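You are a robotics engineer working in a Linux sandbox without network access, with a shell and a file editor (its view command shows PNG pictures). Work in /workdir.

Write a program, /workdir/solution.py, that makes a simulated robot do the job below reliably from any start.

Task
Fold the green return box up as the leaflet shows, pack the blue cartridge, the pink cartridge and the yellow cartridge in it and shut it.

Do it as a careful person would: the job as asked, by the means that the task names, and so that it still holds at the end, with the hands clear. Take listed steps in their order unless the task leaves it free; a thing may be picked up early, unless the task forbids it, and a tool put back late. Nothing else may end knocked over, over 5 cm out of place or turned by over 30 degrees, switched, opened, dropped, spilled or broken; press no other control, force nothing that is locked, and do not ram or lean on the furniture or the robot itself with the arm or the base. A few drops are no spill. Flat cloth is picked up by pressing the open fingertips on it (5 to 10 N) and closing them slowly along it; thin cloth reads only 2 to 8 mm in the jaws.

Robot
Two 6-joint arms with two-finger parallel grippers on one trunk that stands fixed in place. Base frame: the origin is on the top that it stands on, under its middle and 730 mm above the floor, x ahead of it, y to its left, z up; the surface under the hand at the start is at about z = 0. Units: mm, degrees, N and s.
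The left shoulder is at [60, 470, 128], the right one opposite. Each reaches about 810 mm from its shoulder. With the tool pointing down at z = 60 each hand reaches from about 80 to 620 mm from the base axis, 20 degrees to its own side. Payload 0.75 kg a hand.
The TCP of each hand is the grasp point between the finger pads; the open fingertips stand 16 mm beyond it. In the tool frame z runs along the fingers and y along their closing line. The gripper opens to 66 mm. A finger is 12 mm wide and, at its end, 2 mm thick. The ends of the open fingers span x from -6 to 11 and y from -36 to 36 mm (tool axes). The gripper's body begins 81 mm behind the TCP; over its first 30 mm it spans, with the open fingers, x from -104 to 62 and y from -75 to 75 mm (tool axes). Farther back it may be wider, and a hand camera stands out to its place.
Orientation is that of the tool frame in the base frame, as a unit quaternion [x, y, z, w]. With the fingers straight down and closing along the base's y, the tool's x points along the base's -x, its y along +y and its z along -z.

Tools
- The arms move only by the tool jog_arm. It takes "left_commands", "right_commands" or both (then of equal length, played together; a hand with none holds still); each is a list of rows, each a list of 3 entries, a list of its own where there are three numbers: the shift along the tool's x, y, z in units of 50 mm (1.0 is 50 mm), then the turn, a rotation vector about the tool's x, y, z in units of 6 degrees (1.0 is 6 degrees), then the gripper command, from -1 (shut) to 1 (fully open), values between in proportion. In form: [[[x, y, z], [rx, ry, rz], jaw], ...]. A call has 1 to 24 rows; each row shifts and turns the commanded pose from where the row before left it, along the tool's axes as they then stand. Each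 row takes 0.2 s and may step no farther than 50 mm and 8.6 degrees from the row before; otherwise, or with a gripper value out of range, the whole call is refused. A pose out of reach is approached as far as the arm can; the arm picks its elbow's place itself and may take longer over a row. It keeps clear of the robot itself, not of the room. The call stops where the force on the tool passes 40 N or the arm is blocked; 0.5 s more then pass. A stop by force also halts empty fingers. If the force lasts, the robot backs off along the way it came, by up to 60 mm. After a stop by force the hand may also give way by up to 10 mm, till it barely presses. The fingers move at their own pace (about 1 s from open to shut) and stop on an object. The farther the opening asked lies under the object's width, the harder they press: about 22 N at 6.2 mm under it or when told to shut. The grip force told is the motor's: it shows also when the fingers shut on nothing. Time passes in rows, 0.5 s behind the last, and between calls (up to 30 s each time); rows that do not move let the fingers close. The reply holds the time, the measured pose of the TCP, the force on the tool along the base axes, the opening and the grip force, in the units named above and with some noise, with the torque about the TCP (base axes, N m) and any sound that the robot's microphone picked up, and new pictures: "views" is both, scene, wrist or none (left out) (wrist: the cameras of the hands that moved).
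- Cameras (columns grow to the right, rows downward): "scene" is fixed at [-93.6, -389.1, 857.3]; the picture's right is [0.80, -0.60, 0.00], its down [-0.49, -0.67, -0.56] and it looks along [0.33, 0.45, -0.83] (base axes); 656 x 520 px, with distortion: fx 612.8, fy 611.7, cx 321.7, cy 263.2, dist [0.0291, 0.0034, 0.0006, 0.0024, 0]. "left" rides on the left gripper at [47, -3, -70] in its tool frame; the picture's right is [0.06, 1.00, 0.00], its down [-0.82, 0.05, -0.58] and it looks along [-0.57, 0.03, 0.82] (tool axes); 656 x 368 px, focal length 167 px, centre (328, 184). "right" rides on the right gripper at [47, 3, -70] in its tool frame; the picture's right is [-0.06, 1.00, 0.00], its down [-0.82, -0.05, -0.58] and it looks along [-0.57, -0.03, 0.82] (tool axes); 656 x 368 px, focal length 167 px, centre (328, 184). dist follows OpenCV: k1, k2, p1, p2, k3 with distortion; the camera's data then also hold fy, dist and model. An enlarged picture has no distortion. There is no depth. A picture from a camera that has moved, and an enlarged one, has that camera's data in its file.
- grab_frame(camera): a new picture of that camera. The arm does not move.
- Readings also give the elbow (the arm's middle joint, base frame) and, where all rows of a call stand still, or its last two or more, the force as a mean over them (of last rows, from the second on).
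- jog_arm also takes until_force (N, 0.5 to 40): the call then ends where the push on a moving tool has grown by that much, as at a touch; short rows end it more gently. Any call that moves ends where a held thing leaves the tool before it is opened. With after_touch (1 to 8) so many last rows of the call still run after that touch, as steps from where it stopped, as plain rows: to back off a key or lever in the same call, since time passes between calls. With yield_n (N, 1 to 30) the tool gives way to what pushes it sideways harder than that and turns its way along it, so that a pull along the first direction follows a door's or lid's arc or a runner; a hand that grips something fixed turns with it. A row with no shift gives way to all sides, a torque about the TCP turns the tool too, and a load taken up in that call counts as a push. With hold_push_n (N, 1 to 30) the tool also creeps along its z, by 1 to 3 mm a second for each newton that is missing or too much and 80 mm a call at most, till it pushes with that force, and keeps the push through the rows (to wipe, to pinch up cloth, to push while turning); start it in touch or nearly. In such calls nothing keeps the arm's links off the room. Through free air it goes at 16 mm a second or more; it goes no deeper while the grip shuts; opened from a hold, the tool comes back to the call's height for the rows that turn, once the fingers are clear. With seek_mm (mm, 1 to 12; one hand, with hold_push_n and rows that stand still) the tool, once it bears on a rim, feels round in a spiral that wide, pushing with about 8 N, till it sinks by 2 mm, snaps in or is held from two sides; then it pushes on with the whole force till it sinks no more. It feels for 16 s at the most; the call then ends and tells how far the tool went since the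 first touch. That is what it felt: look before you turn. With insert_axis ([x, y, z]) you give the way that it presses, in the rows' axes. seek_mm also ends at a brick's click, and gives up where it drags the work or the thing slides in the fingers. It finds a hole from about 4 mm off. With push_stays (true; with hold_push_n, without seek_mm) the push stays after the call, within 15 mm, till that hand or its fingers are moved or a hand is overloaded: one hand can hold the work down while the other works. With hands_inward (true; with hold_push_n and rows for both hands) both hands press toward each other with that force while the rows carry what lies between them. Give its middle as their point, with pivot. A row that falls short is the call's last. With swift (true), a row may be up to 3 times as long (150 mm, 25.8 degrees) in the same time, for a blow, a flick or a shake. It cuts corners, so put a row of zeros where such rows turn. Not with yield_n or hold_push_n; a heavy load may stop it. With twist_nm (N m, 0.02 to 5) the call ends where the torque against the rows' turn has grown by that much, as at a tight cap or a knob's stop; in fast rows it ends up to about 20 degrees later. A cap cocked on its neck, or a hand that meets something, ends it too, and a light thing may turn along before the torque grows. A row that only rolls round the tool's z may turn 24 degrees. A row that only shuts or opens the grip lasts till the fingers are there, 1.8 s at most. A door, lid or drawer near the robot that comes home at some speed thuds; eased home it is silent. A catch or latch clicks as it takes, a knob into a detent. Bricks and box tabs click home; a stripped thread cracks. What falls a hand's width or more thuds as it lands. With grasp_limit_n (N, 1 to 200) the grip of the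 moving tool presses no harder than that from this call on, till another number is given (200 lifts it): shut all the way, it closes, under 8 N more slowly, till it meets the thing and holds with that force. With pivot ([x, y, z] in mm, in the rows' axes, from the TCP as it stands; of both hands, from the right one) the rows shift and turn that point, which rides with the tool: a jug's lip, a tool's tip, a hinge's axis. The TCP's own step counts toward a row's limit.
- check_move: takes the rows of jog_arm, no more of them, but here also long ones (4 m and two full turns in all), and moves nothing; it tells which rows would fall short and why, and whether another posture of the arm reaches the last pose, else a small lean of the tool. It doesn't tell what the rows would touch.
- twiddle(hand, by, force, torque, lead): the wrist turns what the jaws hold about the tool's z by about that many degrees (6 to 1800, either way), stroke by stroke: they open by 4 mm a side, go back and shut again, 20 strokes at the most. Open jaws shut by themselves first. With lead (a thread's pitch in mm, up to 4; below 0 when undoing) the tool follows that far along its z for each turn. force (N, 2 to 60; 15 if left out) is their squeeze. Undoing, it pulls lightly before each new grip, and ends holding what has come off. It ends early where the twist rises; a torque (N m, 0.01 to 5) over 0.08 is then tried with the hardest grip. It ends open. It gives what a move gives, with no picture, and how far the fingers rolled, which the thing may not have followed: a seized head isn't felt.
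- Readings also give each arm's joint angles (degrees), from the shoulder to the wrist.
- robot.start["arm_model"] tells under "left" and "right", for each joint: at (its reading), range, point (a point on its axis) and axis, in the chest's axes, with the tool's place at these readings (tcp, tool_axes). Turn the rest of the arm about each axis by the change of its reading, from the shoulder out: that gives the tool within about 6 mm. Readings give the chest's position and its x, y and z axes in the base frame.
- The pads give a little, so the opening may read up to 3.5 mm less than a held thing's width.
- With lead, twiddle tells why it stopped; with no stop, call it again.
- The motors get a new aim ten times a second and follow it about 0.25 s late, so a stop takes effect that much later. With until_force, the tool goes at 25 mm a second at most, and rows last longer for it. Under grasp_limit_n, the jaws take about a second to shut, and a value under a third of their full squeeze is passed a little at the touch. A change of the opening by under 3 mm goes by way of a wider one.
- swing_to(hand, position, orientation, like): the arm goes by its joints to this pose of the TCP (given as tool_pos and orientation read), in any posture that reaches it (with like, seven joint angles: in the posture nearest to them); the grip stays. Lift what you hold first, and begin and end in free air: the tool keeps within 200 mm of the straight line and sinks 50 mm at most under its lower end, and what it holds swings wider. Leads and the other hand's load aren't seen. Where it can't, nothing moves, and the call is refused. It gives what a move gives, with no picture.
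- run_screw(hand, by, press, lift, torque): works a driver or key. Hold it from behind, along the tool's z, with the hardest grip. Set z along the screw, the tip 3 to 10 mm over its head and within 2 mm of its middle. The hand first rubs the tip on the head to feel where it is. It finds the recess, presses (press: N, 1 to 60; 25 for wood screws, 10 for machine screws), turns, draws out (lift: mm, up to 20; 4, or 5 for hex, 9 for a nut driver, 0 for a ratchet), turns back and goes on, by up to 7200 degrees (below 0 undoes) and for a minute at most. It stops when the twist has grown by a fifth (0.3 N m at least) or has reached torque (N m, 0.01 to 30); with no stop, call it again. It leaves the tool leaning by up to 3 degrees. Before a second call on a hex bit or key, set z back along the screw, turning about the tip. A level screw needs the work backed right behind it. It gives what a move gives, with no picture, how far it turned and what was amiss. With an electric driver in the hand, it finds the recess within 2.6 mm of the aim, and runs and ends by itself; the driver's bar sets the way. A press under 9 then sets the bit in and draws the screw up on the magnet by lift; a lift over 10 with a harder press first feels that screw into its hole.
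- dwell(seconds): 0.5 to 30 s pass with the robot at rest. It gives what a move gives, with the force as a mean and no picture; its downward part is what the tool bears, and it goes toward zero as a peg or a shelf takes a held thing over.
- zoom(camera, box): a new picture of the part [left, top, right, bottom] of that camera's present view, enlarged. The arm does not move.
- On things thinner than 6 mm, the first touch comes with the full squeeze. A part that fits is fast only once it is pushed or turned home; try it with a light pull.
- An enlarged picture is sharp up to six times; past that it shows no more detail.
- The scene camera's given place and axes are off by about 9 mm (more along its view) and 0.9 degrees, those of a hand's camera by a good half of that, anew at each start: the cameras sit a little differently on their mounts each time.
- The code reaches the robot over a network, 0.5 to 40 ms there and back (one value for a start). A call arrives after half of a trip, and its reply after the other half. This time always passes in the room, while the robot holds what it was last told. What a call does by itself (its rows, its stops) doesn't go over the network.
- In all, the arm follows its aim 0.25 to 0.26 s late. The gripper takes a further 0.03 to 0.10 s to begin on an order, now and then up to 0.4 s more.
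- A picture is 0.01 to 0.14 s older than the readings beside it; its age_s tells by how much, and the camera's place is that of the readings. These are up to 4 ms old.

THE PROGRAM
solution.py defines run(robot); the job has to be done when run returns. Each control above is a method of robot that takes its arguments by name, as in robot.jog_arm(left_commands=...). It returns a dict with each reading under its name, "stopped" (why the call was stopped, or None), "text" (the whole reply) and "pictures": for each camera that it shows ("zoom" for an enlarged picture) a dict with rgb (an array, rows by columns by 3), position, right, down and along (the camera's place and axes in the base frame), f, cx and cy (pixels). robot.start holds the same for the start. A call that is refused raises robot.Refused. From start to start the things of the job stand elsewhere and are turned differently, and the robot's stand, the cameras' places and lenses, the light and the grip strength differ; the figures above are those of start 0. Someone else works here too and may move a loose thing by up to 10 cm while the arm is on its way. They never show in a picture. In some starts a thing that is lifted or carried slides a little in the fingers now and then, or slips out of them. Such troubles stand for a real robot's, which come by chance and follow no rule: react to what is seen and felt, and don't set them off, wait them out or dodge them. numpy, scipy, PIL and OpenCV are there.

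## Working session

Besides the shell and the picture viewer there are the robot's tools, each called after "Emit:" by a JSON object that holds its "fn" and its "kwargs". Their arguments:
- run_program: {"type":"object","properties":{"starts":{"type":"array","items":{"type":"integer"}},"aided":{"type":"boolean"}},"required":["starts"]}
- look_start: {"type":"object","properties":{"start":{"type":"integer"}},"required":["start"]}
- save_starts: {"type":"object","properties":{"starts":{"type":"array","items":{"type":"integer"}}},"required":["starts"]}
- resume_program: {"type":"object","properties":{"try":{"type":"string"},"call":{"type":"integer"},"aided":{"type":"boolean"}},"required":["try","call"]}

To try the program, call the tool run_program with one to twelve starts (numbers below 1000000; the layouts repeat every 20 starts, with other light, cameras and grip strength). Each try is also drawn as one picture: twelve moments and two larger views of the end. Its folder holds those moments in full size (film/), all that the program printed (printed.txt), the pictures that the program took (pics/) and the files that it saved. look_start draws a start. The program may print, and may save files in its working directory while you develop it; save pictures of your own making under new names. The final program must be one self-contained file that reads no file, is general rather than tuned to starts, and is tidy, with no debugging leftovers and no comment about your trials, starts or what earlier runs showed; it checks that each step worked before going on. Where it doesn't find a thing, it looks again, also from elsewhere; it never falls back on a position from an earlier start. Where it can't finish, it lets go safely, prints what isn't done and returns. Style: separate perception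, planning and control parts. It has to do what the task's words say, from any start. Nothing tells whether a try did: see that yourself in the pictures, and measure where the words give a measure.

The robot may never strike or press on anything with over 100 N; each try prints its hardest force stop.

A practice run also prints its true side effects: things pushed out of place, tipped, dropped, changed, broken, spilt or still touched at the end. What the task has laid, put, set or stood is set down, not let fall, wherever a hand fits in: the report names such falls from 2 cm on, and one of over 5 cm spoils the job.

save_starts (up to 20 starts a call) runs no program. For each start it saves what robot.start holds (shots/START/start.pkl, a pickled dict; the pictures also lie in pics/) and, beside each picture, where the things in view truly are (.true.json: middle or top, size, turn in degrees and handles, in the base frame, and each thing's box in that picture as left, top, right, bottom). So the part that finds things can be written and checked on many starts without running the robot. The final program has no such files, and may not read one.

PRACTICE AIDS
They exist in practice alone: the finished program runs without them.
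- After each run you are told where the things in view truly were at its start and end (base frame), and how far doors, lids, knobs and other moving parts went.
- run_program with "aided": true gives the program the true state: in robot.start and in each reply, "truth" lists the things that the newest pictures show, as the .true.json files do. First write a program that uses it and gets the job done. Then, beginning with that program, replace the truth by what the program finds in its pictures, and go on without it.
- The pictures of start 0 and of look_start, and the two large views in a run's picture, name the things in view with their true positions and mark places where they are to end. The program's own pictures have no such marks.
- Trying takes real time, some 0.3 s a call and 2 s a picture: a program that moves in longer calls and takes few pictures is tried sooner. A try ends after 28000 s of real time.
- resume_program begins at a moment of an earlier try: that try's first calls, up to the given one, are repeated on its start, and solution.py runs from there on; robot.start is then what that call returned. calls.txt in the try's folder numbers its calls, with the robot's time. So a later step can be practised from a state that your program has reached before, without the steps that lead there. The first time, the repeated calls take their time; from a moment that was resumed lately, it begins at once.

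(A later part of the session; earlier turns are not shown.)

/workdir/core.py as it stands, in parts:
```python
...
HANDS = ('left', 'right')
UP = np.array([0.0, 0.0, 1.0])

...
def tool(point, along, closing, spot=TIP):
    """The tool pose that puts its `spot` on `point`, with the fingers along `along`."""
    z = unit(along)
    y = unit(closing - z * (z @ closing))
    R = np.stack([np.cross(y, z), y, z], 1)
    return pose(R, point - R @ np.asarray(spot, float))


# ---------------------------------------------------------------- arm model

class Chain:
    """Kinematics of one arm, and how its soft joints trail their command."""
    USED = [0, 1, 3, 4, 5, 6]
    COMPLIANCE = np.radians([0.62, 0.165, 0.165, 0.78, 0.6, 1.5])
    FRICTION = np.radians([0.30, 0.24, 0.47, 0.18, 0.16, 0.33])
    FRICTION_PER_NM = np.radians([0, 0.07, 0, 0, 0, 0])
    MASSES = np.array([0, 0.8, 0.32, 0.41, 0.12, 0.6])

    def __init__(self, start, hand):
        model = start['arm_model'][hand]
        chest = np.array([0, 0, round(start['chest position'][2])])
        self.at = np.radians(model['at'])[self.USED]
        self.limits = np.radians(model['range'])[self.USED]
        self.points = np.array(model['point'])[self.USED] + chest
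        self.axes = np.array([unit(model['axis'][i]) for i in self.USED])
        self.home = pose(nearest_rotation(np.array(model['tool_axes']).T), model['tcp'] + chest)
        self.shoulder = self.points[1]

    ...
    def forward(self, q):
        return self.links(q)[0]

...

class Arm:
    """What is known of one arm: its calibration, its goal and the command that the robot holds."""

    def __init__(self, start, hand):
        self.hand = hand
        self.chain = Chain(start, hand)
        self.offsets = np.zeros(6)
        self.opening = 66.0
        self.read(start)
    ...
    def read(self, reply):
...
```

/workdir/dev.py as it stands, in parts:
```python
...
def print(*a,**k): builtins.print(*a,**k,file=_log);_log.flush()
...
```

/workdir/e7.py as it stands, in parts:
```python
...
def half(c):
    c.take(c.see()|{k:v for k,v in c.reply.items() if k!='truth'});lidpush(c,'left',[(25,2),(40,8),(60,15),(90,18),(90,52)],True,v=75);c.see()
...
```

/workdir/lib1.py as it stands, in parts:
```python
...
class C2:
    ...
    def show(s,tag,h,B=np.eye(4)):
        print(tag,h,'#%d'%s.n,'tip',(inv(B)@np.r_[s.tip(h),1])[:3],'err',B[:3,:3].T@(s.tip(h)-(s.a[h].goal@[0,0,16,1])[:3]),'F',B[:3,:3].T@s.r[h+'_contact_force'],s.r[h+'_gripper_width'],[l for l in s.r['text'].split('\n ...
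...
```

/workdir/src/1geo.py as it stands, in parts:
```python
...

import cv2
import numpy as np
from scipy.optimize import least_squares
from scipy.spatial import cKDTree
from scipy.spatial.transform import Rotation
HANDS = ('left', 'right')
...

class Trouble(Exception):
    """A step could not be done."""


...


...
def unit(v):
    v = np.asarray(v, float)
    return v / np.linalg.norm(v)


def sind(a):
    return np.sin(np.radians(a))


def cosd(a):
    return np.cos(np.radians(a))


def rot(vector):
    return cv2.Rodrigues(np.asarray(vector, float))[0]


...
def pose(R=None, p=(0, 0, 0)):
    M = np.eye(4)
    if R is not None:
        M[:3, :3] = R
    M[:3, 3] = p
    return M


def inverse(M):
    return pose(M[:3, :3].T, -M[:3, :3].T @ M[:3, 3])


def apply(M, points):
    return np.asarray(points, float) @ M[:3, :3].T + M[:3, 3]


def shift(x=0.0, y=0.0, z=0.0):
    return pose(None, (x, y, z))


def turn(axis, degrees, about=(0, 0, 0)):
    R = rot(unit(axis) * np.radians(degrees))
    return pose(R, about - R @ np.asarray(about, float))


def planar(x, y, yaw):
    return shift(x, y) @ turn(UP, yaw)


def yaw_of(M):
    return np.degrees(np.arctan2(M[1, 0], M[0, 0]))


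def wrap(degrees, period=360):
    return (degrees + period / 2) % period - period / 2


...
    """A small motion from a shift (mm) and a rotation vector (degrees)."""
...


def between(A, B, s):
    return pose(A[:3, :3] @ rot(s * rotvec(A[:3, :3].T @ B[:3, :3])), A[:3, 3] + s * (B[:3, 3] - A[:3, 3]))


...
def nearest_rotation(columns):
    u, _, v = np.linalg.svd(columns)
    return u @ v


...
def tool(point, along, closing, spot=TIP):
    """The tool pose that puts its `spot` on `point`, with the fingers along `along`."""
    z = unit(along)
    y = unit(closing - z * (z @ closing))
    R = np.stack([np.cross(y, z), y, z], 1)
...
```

Emit:
{"fn": "run_program", "kwargs": {"starts": [15,3], "aided": true}}

```text
start 15: the program ran to its end; ended at 17 s after 13 calls; force stops 0; side effects: none; picture: runs/063_start15/film.png
truly, at the start (base frame, mm): green return box middle [88.0, 271.0, 2.0], turned 0.0 degrees; blue cartridge middle [124.0, -195.0, 8.0], turned -71.0 degrees; green return box inside top [88.0, 272.0, 3.0], turned 0.0 degrees; pink cartridge middle [228.0, -219.0, 8.0], turned -2.0 degrees; yellow cartridge middle [152.0, -39.0, 8.0], turned 16.0 degrees; leaflet middle [423.0, 99.0, 133.0], turned -98.0 degrees; green return box right side middle [199.0, 270.0, 2.0], turned to -0.0 degrees (shut 90.0, open 0.0); green return box right front ear middle [198.0, 183.0, 2.0], turned to -0.0 degrees (shut 90.0, open 0.0); green return box right back ear middle [199.0, 358.0, 2.0], turned to 0.0 degrees (shut 90.0, open 0.0); green return box right lid wing middle [186.0, 450.0, 2.0], turned to 0.0 degrees (shut 90.0, open 0.0); green return box front wall middle [88.0, 180.0, 2.0], turned to -0.0 degrees (shut 90.0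, open 0.0); green return box wall top middle [87.0, 147.0, 2.0], turned to -0.0 degrees (shut 90.0, open 0.0); green return box back wall middle [88.0, 361.0, 2.0], turned to -0.0 degrees (shut 90.0, open 0.0); green return box inner wall middle [87.0, 115.0, 2.0], turned to -0.0 degrees (shut 90.0, open 0.0); green return box lid middle [88.0, 447.0, 2.0], turned to -0.0 degrees (shut 90.0, open 0.0)
truly, at the end (base frame, mm): green return box middle [88.0, 271.0, 2.0], turned 0.0 degrees; blue cartridge middle [124.0, -195.0, 8.0], turned -71.0 degrees; green return box inside top [88.0, 272.0, 3.0], turned 0.0 degrees; pink cartridge middle [228.0, -219.0, 8.0], turned -2.0 degrees; yellow cartridge middle [152.0, -39.0, 8.0], turned 16.0 degrees; green return box right front ear middle [198.0, 183.0, 2.0], turned to -0.0 degrees (shut 90.0, open 0.0); leaflet middle [423.0, 99.0, 133.0], turned -98.0 degrees; green return box inner wall middle [87.0, 115.0, 2.0], turned to -0.0 degrees (shut 90.0, open 0.0); green return box wall top middle [87.0, 147.0, 2.0], turned to -0.0 degrees (shut 90.0, open 0.0); green return box front wall middle [88.0, 180.0, 2.0], turned to -0.0 degrees (shut 90.0, open 0.0); green return box right side middle [199.0, 270.0, 2.0], turned to -0.0 degrees (shut 90.0, open 0.0); green return box left front ear middle [-23.0, 183.0, 2.0], turned to -0.0 degrees (shut 90.0, open 0.0); green return box right back ear middle [199.0, 358.0, 2.0], turned to 0.0 degrees (shut 90.0, open 0.0); green return box left side middle [-23.0, 271.0, 2.0], turned to -0.0 degrees (shut 90.0, open 0.0); green return box back wall middle [88.0, 361.0, 2.0], turned to -0.0 degrees (shut 90.0, open 0.0); green return box right lid wing middle [186.0, 450.0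, 2.0], turned to 0.0 degrees (shut 90.0, open 0.0)
truly, parts that move: green return box right side turns from 90 (shut) to 0 (open) degrees: -0 at the start, -0 to -0 on the way, -0 at the end; green return box right front ear turns from 90 (shut) to 0 (open) degrees: -0 at the start, -0 to -0 on the way, -0 at the end; green return box right back ear turns from 90 (shut) to 0 (open) degrees: 0 at the start, 0 to 0 on the way, 0 at the end; green return box right lid wing turns from 90 (shut) to 0 (open) degrees: 0 at the start, 0 to 0 on the way, 0 at the end; green return box front wall turns from 90 (shut) to 0 (open) degrees: -0 at the start, -0 to -0 on the way, -0 at the end; green return box wall top turns from 90 (shut) to 0 (open) degrees: -0 at the start, -0 to -0 on the way, -0 at the end; green return box back wall turns from 90 (shut) to 0 (open) degrees: -0 at the start, -0 to -0 on the way, -0 at the end; green return box inner wall turns from 90 (shut) to 0 (open) degrees: -0 at the start, -0 to -0 on the way, -0 at the end

start 3: the program ran to its end; ended at 28 s after 24 calls; force stops 0; side effects: none; picture: runs/063_start3/film.png
truly, at the start (base frame, mm): green return box middle [143.0, 134.0, 2.0], turned -21.0 degrees; blue cartridge middle [234.0, -64.0, 8.0], turned -19.0 degrees; green return box inside top [144.0, 135.0, 3.0], turned -21.0 degrees; pink cartridge middle [347.0, 15.0, 8.0], turned 167.0 degrees; yellow cartridge middle [217.0, -208.0, 8.0], turned 133.0 degrees; leaflet middle [514.0, 120.0, 133.0], turned -90.0 degrees; green return box right back ear middle [278.0, 177.0, 2.0], turned to 0.0 degrees (shut 90.0, open 0.0); green return box right lid wing middle [298.0, 267.0, 2.0], turned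 to 0.0 degrees (shut 90.0, open 0.0); green return box right side middle [247.0, 95.0, 2.0], turned to -0.0 degrees (shut 90.0, open 0.0); green return box back wall middle [175.0, 219.0, 2.0], turned to -0.0 degrees (shut 90.0, open 0.0); green return box lid middle [206.0, 299.0, 2.0], turned to -0.0 degrees (shut 90.0, open 0.0); green return box right front ear middle [216.0, 13.0, 2.0], turned to -0.0 degrees (shut 90.0, open 0.0); green return box lid flap middle [234.0, 374.0, 2.0], turned to -0.0 degrees (shut 90.0, open 0.0); green return box front wall middle [111.0, 49.0, 2.0], turned to -0.0 degrees (shut 90.0, open 0.0); green return box left lid wing middle [115.0, 336.0, 2.0], turned to 0.0 degrees (shut 90.0, open 0.0); green return box wall top middle [100.0, 19.0, 2.0], turned to -0.0 degrees (shut 90.0, open 0.0)
truly, at the end (base frame, mm): green return box middle [192.0, 104.0, 2.0], turned -14.0 degrees; blue cartridge middle [259.0, -78.0, 8.0], turned -17.0 degrees; green return box inside top [192.0, 105.0, 3.0], turned -14.0 degrees; pink cartridge middle [347.0, 15.0, 8.0], turned 167.0 degrees; yellow cartridge middle [217.0, -208.0, 8.0], turned 133.0 degrees; green return box front wall middle [169.0, 16.0, 2.0], turned to -0.0 degrees (shut 90.0, open 0.0); green return box back wall middle [214.0, 192.0, 2.0], turned to -0.0 degrees (shut 90.0, open 0.0); green return box left side middle [84.0, 131.0, 2.0], turned to 0.1 degrees (shut 90.0, open 0.0); green return box right side middle [299.0, 77.0, 2.0], turned to 0.1 degrees (shut 90.0, open 0.0); green return box wall top middle [162.0, -16.0, 2.0], turned to 0.0 degrees (shut 90.0, open 0.0); green return box left front ear middle [63.0, 46.0, 2.0], turned to 0.0 degrees (shut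 90.0, open 0.0); green return box right front ear middle [277.0, -8.0, 2.0], turned to 0.0 degrees (shut 90.0, open 0.0); green return box left back ear middle [106.0, 216.0, 2.0], turned to 0.1 degrees (shut 90.0, open 0.0); green return box right back ear middle [320.0, 162.0, 2.0], turned to 0.1 degrees (shut 90.0, open 0.0); green return box inner wall middle [154.0, -47.0, 2.0], turned to -0.0 degrees (shut 90.0, open 0.0); green return box lid middle [235.0, 275.0, 2.0], turned to 0.0 degrees (shut 90.0, open 0.0)
truly, parts that move: green return box right back ear turns from 90 (shut) to 0 (open) degrees: 0 at the start, 0 to 0.1 on the way, 0.1 at the end; green return box right lid wing turns from 90 (shut) to 0 (open) degrees: 0 at the start, 0 to 0 on the way, 0 at the end; green return box right side turns from 90 (shut) to 0 (open) degrees: -0 at the start, -0 to 0.1 on the way, 0.1 at the end; green return box back wall turns from 90 (shut) to 0 (open) degrees: -0 at the start, -0 to -0 on the way, -0 at the end; green return box lid turns from 90 (shut) to 0 (open) degrees: -0 at the start, -0 to -0 on the way, 0 at the end; green return box right front ear turns from 90 (shut) to 0 (open) degrees: -0 at the start, -0 to -0 on the way, 0 at the end; green return box lid flap turns from 90 (shut) to 0 (open) degrees: -0 at the start, -0 to -0 on the way, -0 at the end; green return box front wall turns from 90 (shut) to 0 (open) degrees: -0 at the start, -0 to -0 on the way, -0 at the end
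```

```bash
cd /workdir; for d in $(ls -d runs/* | tail -2); do echo $d; sed 's/ [A-Z]*=-\?0\b//g; s/\.0\b//g; s/  */ /g' $d/log.txt; done
```

```text
runs/063_start15
True
pressed l #5 tip [ 2.2 0.8 18.4] err [ 2.2 0.8 -0. ] F [-0.1 -0.6 2.3] 65.8
 box[88, 271, 2] yaw0 tilt0
(120, 215, 0) l #7 tip [ 34.8 -55.5 20. ] err [2.8 0.5 1.6] F [-2.8 3.5 -0.4] 65.8
 box[88, 271, 2] yaw0 tilt0
(150, 170, 0) l #9 tip [ 97.4 -156.8 20. ] err [3.4 0.2 1.6] F [-2.2 4.1 0.3] 65.8
 box[88, 271, 2] yaw0 tilt0
(150, 170, 0) l #11 tip [ 160.1 -257.6 20. ] err [4.1 0.4 1.6] F [-2.6 3.5 -0.7] 65.8
 box[88, 271, 2] yaw0 tilt0
TROUBLE the left arm cannot reach [262. -92. 34.]
 box[88, 271, 2] yaw0 tilt0
runs/063_start3
 ANCHOR left [-1. 1.5 -5.8] [0. 0. 0. 0. 0. 0.]
True
pressed l #10 tip [-2.2 1.6 4.5] err [-2.2 1.6 -0. ] F [-0.2 -0.8 12.8] 65.8
 box[143, 134, 2] yaw-21 tilt0
(180, 150, -10) l #12 tip [27.3 27.8 4.3] err [-1.5 -0.4 -0.2] F [ 2.1 -4.8 3.6] 65.8
 box[169, 145, 2] yaw-20 tilt0
(200, 100, 0) l #14 tip [ 49.7 -17.3 3.6] err [ 0.1 3.5 -0.9] F [-5.3 5.2 6.4] 66.1
 box[188, 109, 2] yaw-18 tilt0
(200, 100, 0) l #16 tip [31.2 10.4 3.2] err [ 0. 3.5 -1.3] F [-3.4 3.9 4.4] 66.1
 box[189, 105, 2] yaw-18 tilt0
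(150, 80, 0) l #18 tip [ -5.8 -16.1 3.5] err [-0.8 0.9 -1. ] F [0.3 0.6 1.3] 66.1
 box[167, 93, 2] yaw-17 tilt0
(200, 100, 0) l #20 tip [39.4 20.2 3.8] err [-1.5 -0.6 -0.7] F [-3.8 2.8 2.4] 66
 box[192, 104, 2] yaw-14 tilt0
 box[192, 104, 2] yaw-14 tilt0
CK drag 24 t 28.2
```

```bash
cd /workdir && mkdir -p src
python - <<'EOF'
s=open('core.py').read()
geo=s[:s.index('# ---------------------------------------------------------------- arm model')]
geo=geo.replace('import numpy as np\nimport cv2\n','"""Folds the green return box up, packs the three cartridges in it and shuts it."""\nfrom collections import namedtuple\nfrom itertools import product\n\nimport cv2\nimport numpy as np\n')
geo=geo.replace("UP = np.array([0.0, 0.0, 1.0])","X, Y, UP = np.eye(3)").replace('''    """A step could not be done."""
''','''    """A step could not be done."""


class Blocked(Trouble):
    """The robot cut a move short."""
''')
geo=geo.replace("    return pose(R, point - R @ np.asarray(spot, float))","    return pose(R, np.asarray(point, float) - R @ np.asarray(spot, float))")
geo=geo.replace("def between(A","def nudge(values):\n    \"\"\"A small motion from a shift (mm) and a rotation vector (degrees).\"\"\"\n    return pose(rot(np.radians(values[3:])), values[:3])\n\n\ndef between(A")
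open('src/1geo.py','w').write(geo)
chain=s[s.index('class Chain:'):s.index('class Arm:')]
open('src/chain.txt','w').write(chain)
EOF
cat > src/2model.py <<'EOF'
# ---------------------------------------------------------------- models of the things

CARD = 3.0
Panel = namedtuple('Panel', 'parent hinge out width outline')


def cut_blank():
    """The panels of the flat blank: the floor's middle is the origin, x runs across, y toward the lid."""
    def panel(parent, hinge, out, width, outline):
        return Panel(parent, np.array([*hinge, CARD / 2]), np.array([*out, 0.0]), width, np.array(outline, float))

    def mirrored(half):
        return half + [(-x, y) for x, y in half[::-1]]

    panels = {
        'floor': panel(None, (0, 0), (0, 1), 0, mirrored([(81.5, -61.5), (81.5, 61.5)])),
        'front': panel('floor', (0, -61.5), (0, -1), 58.2, mirrored([(83, -61.5), (83, -119.7)])),
        'top': panel('front', (0, -119.7), (0, -1), 6.6, mirrored([(79, -119.7), (79, -126.3)])),
        'inner': panel('top', (0, -126.3), (0, -1), 57.2, mirrored(
            [(79, -126.3), (76, -183.5), (64, -183.5), (63, -186.5), (29, -186.5), (28, -183.5)])),
        'back': panel('floor', (0, 61.5), (0, 1), 58.2, mirrored([(82.5, 61.5), (82.5, 119.7)])),
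        'lid': panel('back', (0, 119.7), (0, 1), 112.9, mirrored(
            [(78.5, 119.7), (78.5, 126), (76.7, 126), (76.7, 225), (78.5, 225), (78.5, 232.6)])),
        'flap': panel('lid', (0, 232.6), (0, 1), 49, mirrored([(73, 232.6), (61, 281.6)])),
    }
    side = [(81.5, -58.3), (140.5, -58.3), (140.5, 58.3), (81.5, 58.3)]
    ear = [(84.5, 58.3), (138.5, 58.3), (138.5, 97), (128.5, 117.3), (84.5, 117.3)]
    wing = [(76.7, 126), (86, 126.5), (98, 134), (110, 149), (127, 180), (127, 205), (78.5, 225), (76.7, 225)]
    for hand, s in (('right', 1), ('left', -1)):
        panels[hand + ' side'] = panel('floor', (81.5 * s, 20), (s, 0), 59, np.multiply(side, (s, 1)))
        panels[hand + ' wing'] = panel('lid', (76.7 * s, 192), (s, 0), 50.3, np.multiply(wing, (s, 1)))
        for end, e in (('back', 1), ('front', -1)):
            panels[f'{hand} {end} ear'] = panel(hand + ' side', (81.5 * s, 58.3 * e), (0, e), 59,
                                                np.multiply(ear, (s, e)))
    return panels


PANELS = cut_blank()
NAMES = list(PANELS)
SIDES = ('right side', 'left side')
WINGS = ('right wing', 'left wing')
EARS = ('right back ear', 'left back ear', 'right front ear', 'left front ear')
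ROLL = ('front', 'top', 'inner')


class Card:
    """The blank as a raster of panel numbers, and as points on its faces and along its edges."""
    CORNER = np.array([-150.0, -200.0])

    def __init__(self):
        self.raster = np.full((1000, 600), -1, np.int16)
        for number, panel in enumerate(PANELS.values()):
            cv2.fillPoly(self.raster, [np.round((panel.outline - self.CORNER) * 32).astype(np.int32)], number, shift=4)
        grid = np.array(list(product(np.arange(-135, 140, 15), np.arange(-180, 280, 15))), float)
        self.face_points = grid[self.panel_at(grid) >= 0]
        self.face_panels = self.panel_at(self.face_points)
        rows = []
        for number, (name, panel) in enumerate(PANELS.items()):
            joined = [i for i, other in enumerate(NAMES) if other == panel.parent or PANELS[other].parent == name]
            for a, b in zip(panel.outline, np.roll(panel.outline, -1, 0)):
                normal = unit([b[1] - a[1], a[0] - b[0]])
                if self.panel_at((a + b) / 2 + 1.2 * normal) == number:
                    normal = -normal
                count = int(np.linalg.norm(b - a) / 3)
                for k in range(count):
                    point = a + (b - a) * (k + 0.5) / count
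                    rows.append([number, *point, *normal, self.panel_at(point + 0.8 * normal) not in joined])
        rows = np.array(rows, float)
        self.edge_panels, self.edge_points = rows[:, 0].astype(int), rows[:, 1:3]
        self.edge_normals, self.edge_cut = rows[:, 3:5], rows[:, 5] > 0

    def panel_at(self, points):
        cells = np.round((np.clip(points, (-149, -199), (149, 299)) - self.CORNER) * 2).astype(int)
        return self.raster[cells[..., 1], cells[..., 0]]


BLANK = Card()


def placed(frames, panels, points, heights=CARD / 2):
    """Where points of the flat blank lie once their panels have these frames."""
    flat = np.column_stack([points, np.broadcast_to(heights, len(points))])
    return np.einsum('nij,nj->ni', frames[panels, :3, :3], flat) + frames[panels, :3, 3]


class Box:
    """Where the box lies and how far each crease is folded."""

    def __init__(self, place, angles=None):
        self.pose = place
        self.angles = {**dict.fromkeys(NAMES, 0.0), **(angles or {})}

    def __getitem__(self, name):
        return self.angles[name]

    def folded(self, angles):
        return Box(self.pose, {**self.angles, **angles})

    def moved(self, place):
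        return Box(place, self.angles)

    def frames(self):
        frames = {}
        for name, panel in PANELS.items():
            frames[name] = self.pose if panel.parent is None else \
                frames[panel.parent] @ turn(np.cross(panel.out, UP), self.angles[name], panel.hinge)
        return np.array(list(frames.values()))

    def surface(self):
        return placed(self.frames(), BLANK.face_panels, BLANK.face_points)

    def outline(self):
        return placed(self.frames(), BLANK.edge_panels[::4], BLANK.edge_points[::4])


CARTRIDGE = np.array([66.0, 39.0, 16.0])
COLOURS = ('blue', 'pink', 'yellow')
LEAFLET_WIDTH, LEAFLET_HEIGHT, LEAFLET_LEAN = 420.0, 303.0, 28.0


def on_leaflet(spots):
    """Points of the sheet in the frame of its lower edge's middle; x runs away from the reader."""
    across, up = np.asarray(spots, float).T
    return np.column_stack([up * sind(LEAFLET_LEAN), -across, up * cosd(LEAFLET_LEAN)])


EOF
cat src/chain.txt >> src/2model.py
cat > src/3vision.py <<'EOF'
# ---------------------------------------------------------------- perception

def camera_pose(picture):
    axes = np.stack([picture['right'], picture['down'], picture['along']], 1)
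    return pose(nearest_rotation(axes), picture['position'])


class View:
    """A picture, the pose of its camera, and which pixels are green (1), bare (-1) or hidden by something (0)."""

    def __init__(self, picture, camera):
        self.camera = camera
        self.focal = np.array([picture['f'], picture.get('fy', picture['f'])])
        self.centre = np.array([picture['cx'], picture['cy']]) - 0.5
        rgb = np.ascontiguousarray(picture['rgb'], np.uint8)
        if 'dist' in picture:
            lens = np.array([[self.focal[0], 0, self.centre[0]], [0, self.focal[1], self.centre[1]], [0, 0, 1]])
            rgb = cv2.undistort(rgb, lens, np.asarray(picture['dist'], float))
        self.rgb = cv2.GaussianBlur(rgb.astype(np.float32), (0, 0), 0.6)
        red, green, blue = cv2.split(self.rgb)
        tint = np.minimum((green - red) / (green + red + 10), (green - blue) / (green + blue + 10) + 0.05)
        value = self.rgb.max(2)
        bright = np.percentile(value[tint < 0.08], 85) if (tint < 0.08).any() else 128
        self.green = tint - 0.085
        covered = (self.green < 0) & ((value < 0.4 * bright) | (blue > 1.15 * red) | (self.rgb.min(2) < 0.45 * value))
        covered = cv2.morphologyEx(covered.astype(np.uint8), cv2.MORPH_OPEN, np.ones((5, 5)))
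        self.hidden = cv2.dilate(covered, np.ones((5, 5))).astype(np.float32)
        self.kind = np.where(self.green > 0, 1, self.hidden - 1).astype(np.float32)

    def project(self, points, camera=None):
        camera = self.camera if camera is None else camera
        local = (points - camera[:3, 3]) @ camera[:3, :3]
        return local[..., :2] / np.maximum(local[..., 2:], 1e-3) * self.focal + self.centre

    def rays(self, pixels):
        return np.column_stack([(pixels - self.centre) / self.focal, np.ones(len(pixels))]) @ self.camera[:3, :3].T

    def on_level(self, pixels, height):
        rays = self.rays(pixels)
        return self.camera[:3, 3] + rays * ((height - self.camera[2, 3]) / np.minimum(rays[:, 2:], -1e-3))

    @staticmethod
    def sample(image, pixels, outside=0.0):
        """The image's values at these pixels."""
        if not pixels.size:
            return np.zeros(pixels.shape[:-1], np.float32)
        grid = np.clip(pixels, -9, 9999).astype(np.float32).reshape(len(pixels), -1, 2)
        return cv2.remap(image, grid, None, cv2.INTER_LINEAR, borderValue=outside).reshape(pixels.shape[:-1])


def sweep_poses(views, images, points, weights, xs, ys, yaws):
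    """The planar pose at which the weighted points meet the highest values in the images, and that mean value."""
    shifts = np.array(list(product(xs, ys, [0])), np.float32)
    best = (-np.inf, None)
    for yaw in yaws:
        cloud = apply(turn(UP, yaw), points).astype(np.float32) + shifts[:, None]
        scores = sum(view.sample(image, view.project(cloud, view.camera.astype(np.float32))) @ weights
                     for view, image in zip(views, images))
        if scores.max() > best[0]:
            best = (scores.max(), planar(*shifts[scores.argmax(), :2], yaw))
    return best[1], best[0] / weights[weights > 0].sum()


def search_pose(views, images, points, weights, near, reach, swing, step=12):
    """Coarse to fine search within `reach` mm and `swing` degrees of a planar pose."""
    pitch = step / 2
    while True:
        offsets = np.arange(-int(reach / step), int(reach / step) + 1) * step
        yaws = yaw_of(near) + np.arange(-int(swing / pitch), int(swing / pitch) + 1) * pitch
        blurred = [cv2.GaussianBlur(image, (0, 0), step / 5) for image in images]
        near, score = sweep_poses(views, blurred, points, weights, near[0, 3] + offsets, near[1, 3] + offsets, yaws)
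        if step <= 3:
            return near, score
        reach, swing, step, pitch = 1.5 * step, min(swing, 1.5 * pitch), step / 2, pitch / 2


def search_box(box, views, reach, swing, step=12):
    """Where the box, folded as it is, covers most green and least bare top."""
    model = box.moved(np.eye(4))
    points = np.r_[model.surface()[::3], model.outline()[::2]]
    place, score = search_pose(views, [view.kind for view in views], points, np.ones(len(points), np.float32),
                               box.pose, reach, swing, step)
    return box.moved(place), score


def find_leaflet(views):
    """The frame of the leaflet's lower edge, from the grid of green drawings on it; None if it is not in view."""
    big = [(u + a, 51 + b) for u in (-103, 103) for a in (-18, 0, 18) for b in (-20, 0, 20)]
    small = [(u + a, v) for u in (-151, -50, 50, 151) for v in (140, 225) for a in (-12, 12)]
    blank = list(product((-190, -170, -30, 0, 30, 55, 155, 185), (20, 50, 80))) + \
        list(product((-203, -101, 0, 101, 203), (110, 143, 188, 260))) + list(product((-103, 103), (2, 100)))
    weights = np.r_[np.ones(len(big + small)), -1.2 * np.ones(len(blank))].astype(np.float32)
    images = [(view.green > -0.01).astype(np.float32) for view in views]
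    place, score = search_pose(views, images, on_leaflet(big + small + blank), weights, planar(470, 150, 0), 420, 30)
    return place if score > 0.35 else None


Edges = namedtuple('Edges', 'panels points heights pixels normals')


def first_hits(frames, eye, rays):
    """How far along each ray the nearest panel lies, in lengths of the ray."""
    nearest = np.full(len(rays), np.inf)
    for number, frame in enumerate(frames):
        origin, ways = (eye - frame[:3, 3]) @ frame[:3, :3], rays @ frame[:3, :3]
        far = ((CARD if origin[2] > CARD / 2 else 0) - origin[2]) / np.where(ways[:, 2] == 0, 1e-9, ways[:, 2])
        hit = (far > 0) & (BLANK.panel_at(origin[:2] + far[:, None] * ways[:, :2]) == number)
        nearest[hit] = np.minimum(nearest[hit], far[hit])
    return nearest


def expected_edges(box, view):
    """The edge points of the box at which the picture should turn from green to something else."""
    frames, eye = box.frames(), view.camera[:3, 3]
    panels, points, outward = BLANK.edge_panels, BLANK.edge_points, BLANK.edge_normals
    eyes = np.einsum('nij,ni->nj', frames[:, :3, :3], eye - frames[:, :3, 3])[panels]
    heights = np.where(eyes[:, 2] > CARD / 2, CARD, 0)
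    spots, inside = (placed(frames, panels, points - inset * outward, heights) for inset in (0, 1.5))
    pixels = view.project(spots)
    along = view.project(placed(frames, panels, points + outward[:, ::-1] * (1, -1), heights)) - pixels
    normals = along[:, ::-1] * (1, -1) / np.maximum(np.linalg.norm(along, axis=1, keepdims=True), 1e-6)
    depth = ((pixels - view.project(inside)) * normals).sum(1)
    normals *= np.sign(depth)[:, None]
    rim = ((view.project(placed(frames, panels, points, CARD - heights)) - pixels) * normals).sum(1)
    keep = (view.sample(view.hidden, pixels, 1.0) < 0.5) & (np.abs(depth) > 0.12)
    index = np.flatnonzero(keep)
    distance = np.linalg.norm(inside[index] - eye, axis=1)
    seen = (1 - first_hits(frames, eye, inside[index] - eye)) * distance < 1.5
    free = np.isinf(first_hits(frames, eye, view.rays(pixels[index] + 2.5 * normals[index])))
    cut, rim = BLANK.edge_cut[index], rim[index]
    index = index[seen & ((free & (cut | (rim < 0.5))) | (cut & (rim > 1.0)))]
    return Edges(panels[index], points[index], heights[index], pixels[index], normals[index])


def edge_offsets(view, edges, reach):
    """How far along its normal each edge shows in the picture (pixels); NaN where it does not."""
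    steps = np.arange(-reach, reach + 0.1, 0.5)
    lines = edges.pixels[:, None] + steps[:, None] * edges.normals[:, None]
    green, hidden = view.sample(view.green, lines), view.sample(view.hidden, lines, 1.0)
    ends = (green[:, :-1] > 0) & (green[:, 1:] <= 0) & (hidden[:, 1:] < 0.5)
    offsets = np.where(ends, steps[:-1] + 0.5 * green[:, :-1] / np.maximum(green[:, :-1] - green[:, 1:], 1e-6), np.inf)
    offsets = offsets[np.arange(len(offsets)), np.abs(offsets).argmin(1)]
    return np.where(np.isfinite(offsets), offsets, np.nan)


def matched_edges(box, view, reach):
    """The expected edges that show, each with the pixel where it does."""
    edges = expected_edges(box, view)
    offsets = edge_offsets(view, edges, reach)
    edges = edges._replace(pixels=edges.pixels + offsets[:, None] * edges.normals)
    return Edges(*(part[np.isfinite(offsets)] for part in edges))


def misfit(view, edges, frames, camera):
    pixels = view.project(placed(frames, edges.panels, edges.points, edges.heights), camera)
    return ((pixels - edges.pixels) * edges.normals).sum(1)


def softened(errors, scale):
    """Residuals whose squares grow only slowly past `scale`."""
    return np.sign(errors) * scale * np.sqrt(np.log1p((errors / scale) ** 2))


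def support(box, views, panels=NAMES):
    """How many edge points of these panels show where they should, and how many points speak against them."""
    numbers = [NAMES.index(name) for name in panels]
    found = missing = 0.0
    for view in views:
        edges = expected_edges(box, view)
        offsets = edge_offsets(view, edges, 3)[np.isin(edges.panels, numbers)]
        fits = np.nan_to_num(np.exp(-(offsets / 2.2) ** 4))
        faces = view.project(box.surface()[np.isin(BLANK.face_panels, numbers)])
        found += fits.sum()
        missing += (1 - fits).sum() + 3 * (view.sample(view.kind, faces) < -0.9).sum()
    return found, missing


def carried_by(name):
    """A panel and all that hang on it."""
    return [name] + [far for child in NAMES if PANELS[child].parent == name for far in carried_by(child)]


def scan_crease(box, views, name, low, high):
    """The box with this crease at the angle that the pictures bear out best."""
    def score(angle):
        found, missing = support(box.folded({name: angle}), views, carried_by(name))
        return found - 0.4 * missing - 0.04 * abs(angle - box[name])
    return box.folded({name: max(np.arange(low, high + 1, 3.0), key=score)})


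def refine_box(box, views, doubts, reaches=(9, 6, 4, 2.5, 2.5)):
    """Fit the box's pose and the creases in `doubts` (name: degrees) to the edges; also how sure each value is."""
    spread = np.r_[8, 8, 4, 1.0, 0.4, list(doubts.values())]

    def model(values):
        return Box(box.pose @ planar(*values[:3]), {**box.angles, **{
            name: box[name] + change for name, change in zip(doubts, values[5:])}})

    def residuals(scaled):
        values = scaled * spread
        frames = shift(z=values[3]) @ model(values).frames()
        errors = [misfit(view, edges, frames, view.camera) + values[4] for view, edges in zip(views, matches)]
        return np.r_[softened(np.concatenate(errors), reach / 3) / 1.5, scaled]

    scaled = np.zeros(len(spread))
    for reach in reaches:
        matches = [matched_edges(model(scaled * spread), view, reach) for view in views]
        result = least_squares(residuals, scaled, max_nfev=5)
        scaled = result.x
    errors = np.sqrt(np.diag(np.linalg.inv(result.jac.T @ result.jac))) * spread
    return model(scaled * spread), {'place': np.hypot(*errors[:2]), 'yaw': errors[2], **dict(zip(doubts, errors[5:]))}


def aim_camera(box, view):
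    """Put the view's camera where the picture fits the flat blank; the matched edges, or None if too few show."""
    found, _ = search_box(box, [view], 36, 9, step=6)
    start = box.pose @ inverse(found.pose) @ view.camera
    frames, values = box.frames(), np.zeros(6)
    for reach in (12, 9, 6, 4, 3, 2, 2):
        view.camera = start @ nudge(values)
        edges = matched_edges(box, view, reach)
        values = least_squares(lambda v: np.r_[softened(misfit(view, edges, frames, start @ nudge(v)), reach / 3),
                                               v / (12, 12, 12, 3, 3, 3)], values, max_nfev=6).x
    view.camera = start @ nudge(values)
    found, missing = support(box, [view])
    return matched_edges(box, view, 2) if found > 70 and found > 1.3 * missing else None


def calibrate(box, shots):
    """From pictures of the flat blank (arm, joint angles, view, edges): its pose, and per arm the errors of the
    joint readings and of the camera's mount."""
    spread = np.r_[30, 30, 10, 0.4, np.tile([1.2, 1.2, 1.2, 1.5, 1.5, 2.5, 6, 6, 6, 0.6, 0.6, 0.6], 2)]

    def unpack(scaled):
        values = scaled * spread
        return box.moved(box.pose @ planar(*values[:3])), values[3], dict(zip(HANDS, values[4:].reshape(2, 12)))

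    def errors(scaled):
        found, fringe, arms = unpack(scaled)
        frames = found.frames()
        return [misfit(view, edges, frames, arm.chain.forward(joints + np.radians(arms[arm.hand][:6])) @
                       arm.mount @ nudge(arms[arm.hand][6:])) + fringe for arm, joints, view, edges in shots]

    scaled = np.zeros(len(spread))
    for scale in (20, 3, 1):
        scaled = least_squares(lambda v: np.r_[softened(np.concatenate(errors(v)), scale) / 3, v], scaled,
                               max_nfev=12).x
    found, _, arms = unpack(scaled)
    return found, arms, [np.median(np.abs(error)) for error in errors(scaled)]


HUES = {'blue': 205, 'pink': 325, 'yellow': 47}
BEARINGS = np.array([(cosd(a), sind(a)) for a in range(0, 360, 10)])


def cartridge_sightings(view, colour):
    """Each patch of this colour with the cartridge that fits its outline best: (misfit in mm, pose, size)."""
    hue, saturation, value = cv2.split(cv2.cvtColor(view.rgb, cv2.COLOR_RGB2HSV))
    mask = ((np.abs(wrap(hue - HUES[colour])) < 20) & (saturation > 0.55) & (value > 35)).astype(np.uint8)
    count, labels = cv2.connectedComponents(cv2.dilate(mask, np.ones((7, 7))))
    sightings = []
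    for label in range(1, count):
        pixels = np.argwhere((labels == label) & (mask > 0))[:, ::-1].astype(float)
        if len(pixels) < 25:
            continue
        (x, y), (a, b), yaw = cv2.minAreaRect(view.on_level(pixels, 10)[:, :2].astype(np.float32))
        if not (20 < max(a, b) < 170 and -80 < x < 640 and abs(y) < 520):
            continue
        reach = (pixels @ BEARINGS.T).max(0) + 0.5
        scale = np.linalg.norm(view.camera[:3, 3] - (x, y, 0)) / view.focal[0]
        for size, handicap in ((CARTRIDGE, 0.0), (CARTRIDGE[[0, 2, 1]], 0.6), (CARTRIDGE[[1, 2, 0]], 0.9)):
            corners = np.array(list(product((-0.5, 0.5), (-0.5, 0.5), (0, 1)))) * size

            def errors(v):
                return ((view.project(apply(planar(*v[:3]), corners)) @ BEARINGS.T).max(0) - reach) * scale - v[3]
            fits = [least_squares(lambda v: np.r_[errors(v), 2 * v[3]], [x, y, yaw + quarter, 0], max_nfev=15)
                    for quarter in (0, 90)]
            best = min(fits, key=lambda fit: fit.cost)
            sightings.append((np.sqrt(np.mean(best.fun ** 2)) + handicap, planar(*best.x[:3]), size))
    return sorted(sightings, key=lambda sighting: sighting[0])


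EOF
cat > tv1.py <<'EOF'
import pickle,json,glob,time,sys
for f in('1geo','2model','3vision'): exec(open(f'src/{f}.py').read())
np.set_printoptions(precision=1,suppress=True)
for s in sys.argv[1:]:
    T={t['name']:t for f in glob.glob(f'shots/{s}/pics/*.true.json') for t in json.load(open(f))['things']}
    st=pickle.load(open(f'shots/{s}/start.pkl','rb'));t0=time.time()
    V=[View(p,camera_pose(p)) for p in st['pictures'].values()]
    b,sc=search_box(Box(planar(220,150,0)),V,260,180,24);t1=time.time()
    t=T['green return box'];o=f"{s} box {b.pose[:2,3]-t['centre'][:2]} {wrap(yaw_of(b.pose)-t['yaw']):.0f} s{sc:.2f} {t1-t0:.1f}s"
    L=find_leaflet(V);t=T.get('leaflet');t2=time.time()
    if L is None: o+=' leaf None'
    elif t: o+=f" leaf {apply(L,(96.5,0,0))[:2]-t['centre'][:2]} {yaw_of(L)-t['yaw']-90:.0f}"
    else: o+=f" leaf? {L[:2,3]}"
    o+=f' {t2-t1:.1f}s'
    for c in COLOURS:
        S=cartridge_sightings(V[0],c);t=T[c+' cartridge']
        o+=f" {c[0]}:"+(f"{S[0][0]:.1f}{(S[0][1][:2,3]-t['centre'][:2]).round()}{wrap(yaw_of(S[0][1])-t['yaw'],180):.0f}{'' if S[0][2][2]==16 else 'X'}" if S else '-')
    print(o)
EOF
python tv1.py $(seq 0 19)
```

```text
0 box [-7.  9.] 3 s1.26 0.8s leaf [13.4 20.1] 1 0.6s b:4.9[-8. -6.]-12X p:5.4[-19. -32.]84X y:1.4[ 4. -7.]-1
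1 box [-4.  6.] 2 s1.31 0.7s leaf [18.4 15.9] 0 0.6s b:4.7[  0. -26.]-12X p:6.4[18.  6.]-83 y:4.0[  2. -38.]-49X
2 box [-15.  11.] 10 s1.18 0.7s leaf [ -6.3 -18.6] -8 0.6s b:5.6[-45.  35.]-89 p:4.2[-45.  32.]-10X y:4.5[-59.  16.]69
3 box [20. 94.] -176 s0.82 0.6s leaf [-1.6 -8.1] -3 0.5s b:4.2[-5. -8.]9X p:4.9[-8. -3.]-8 y:2.7[-11.  -3.]-2X
4 box [ 5. 10.] 0 s1.63 0.7s leaf [ 2.5 -3. ] 2 0.6s b:1.4[-6. 10.]-2 p:4.8[-7.  1.]4X y:4.6[-10.   7.]-6
5 box [23. 86.] -172 s1.50 0.7s leaf? [518. 246.] 0.5s b:3.4[-4. 28.]79X p:- y:1.5[-5. 17.]-2
6 box [ 44. -71.] -177 s1.86 0.7s leaf? [500.  84.] 0.5s b:3.5[-26.  25.]78X p:6.5[-36.  43.]-81X y:4.4[-20.  25.]-20X
7 box [-7. 12.] 2 s1.03 0.6s leaf [10.5  3. ] 1 0.5s b:1.4[-3. -9.]3 p:6.4[-18. -24.]-87 y:3.1[-10. -14.]7
8 box [-23.   3.] 3 s1.53 0.6s leaf [12.8  4.5] 0 0.5s b:3.9[ 4. -8.]-10 p:7.0[ -4. -23.]-55 y:1.7[  4. -10.]-1
9 box [10. 11.] 0 s2.02 0.7s leaf [12.2  5. ] -3 0.5s b:1.3[7. 7.]1 p:5.8[-8. -4.]1 y:3.3[ 2. -1.]-7
10 box [-16.   3.] 0 s1.00 0.6s leaf [4.5 1.5] 4 0.5s b:4.5[  1. -34.]-13X p:4.8[  6. -34.]-6 y:1.2[ 11. -29.]-0
11 box [-13.   9.] 2 s1.81 0.7s leaf [ 1.3 -2.1] -3 0.5s b:4.4[-7.  4.]-10 p:7.1[-30.  -3.]-87 y:3.9[-7.  0.]-7
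12 box [-1. 30.] 0 s1.41 0.7s leaf [2.5 7. ] 1 0.6s b:3.6[17. 12.]7 p:6.5[38. 36.]87 y:3.5[13.  7.]3
13 box [12. 15.] 1 s1.74 0.8s leaf [10.4  4.1] 1 0.6s b:3.1[5. 1.]-9X p:2.9[13. 18.]-8 y:9.0[-30.   5.]87X
14 box [19.  5.] -2 s1.05 0.7s leaf [  15.7 -802.4] 8 0.6s b:3.6[15. -9.]4 p:4.2[16. -2.]-32 y:2.5[-57. 835.]87X
15 box [-6.  8.] 0 s0.49 0.7s leaf [ 3.9 -8.6] -2 0.6s b:4.2[-20.  -1.]14X p:7.0[14.  7.]82 y:1.1[-11.   7.]0
16 box [ 9. 88.] -176 s1.29 0.6s leaf [ 8.5 -6. ] 1 0.5s b:1.7[ 5. -5.]3 p:6.9[-26. -19.]83 y:4.0[-5. -7.]-29
17 box [-26.   3.] -1 s1.12 0.7s leaf [-27.   14.1] 7 0.6s b:1.4[-18.  34.]1 p:4.1[-18.  39.]-40 y:3.3[-28.  34.]6
18 box [14. 21.] 0 s0.80 0.7s leaf [-5.5  0. ] -2 0.5s b:1.2[15. 16.]-1 p:5.5[-2. 21.]-1X y:4.4[12. 11.]-5
19 box [7. 7.] 1 s2.07 0.7s leaf [7.5 6.5] -0 0.6s b:4.7[7. 3.]-10 p:3.7[ -9. -14.]78X y:1.1[11. 11.]0
```

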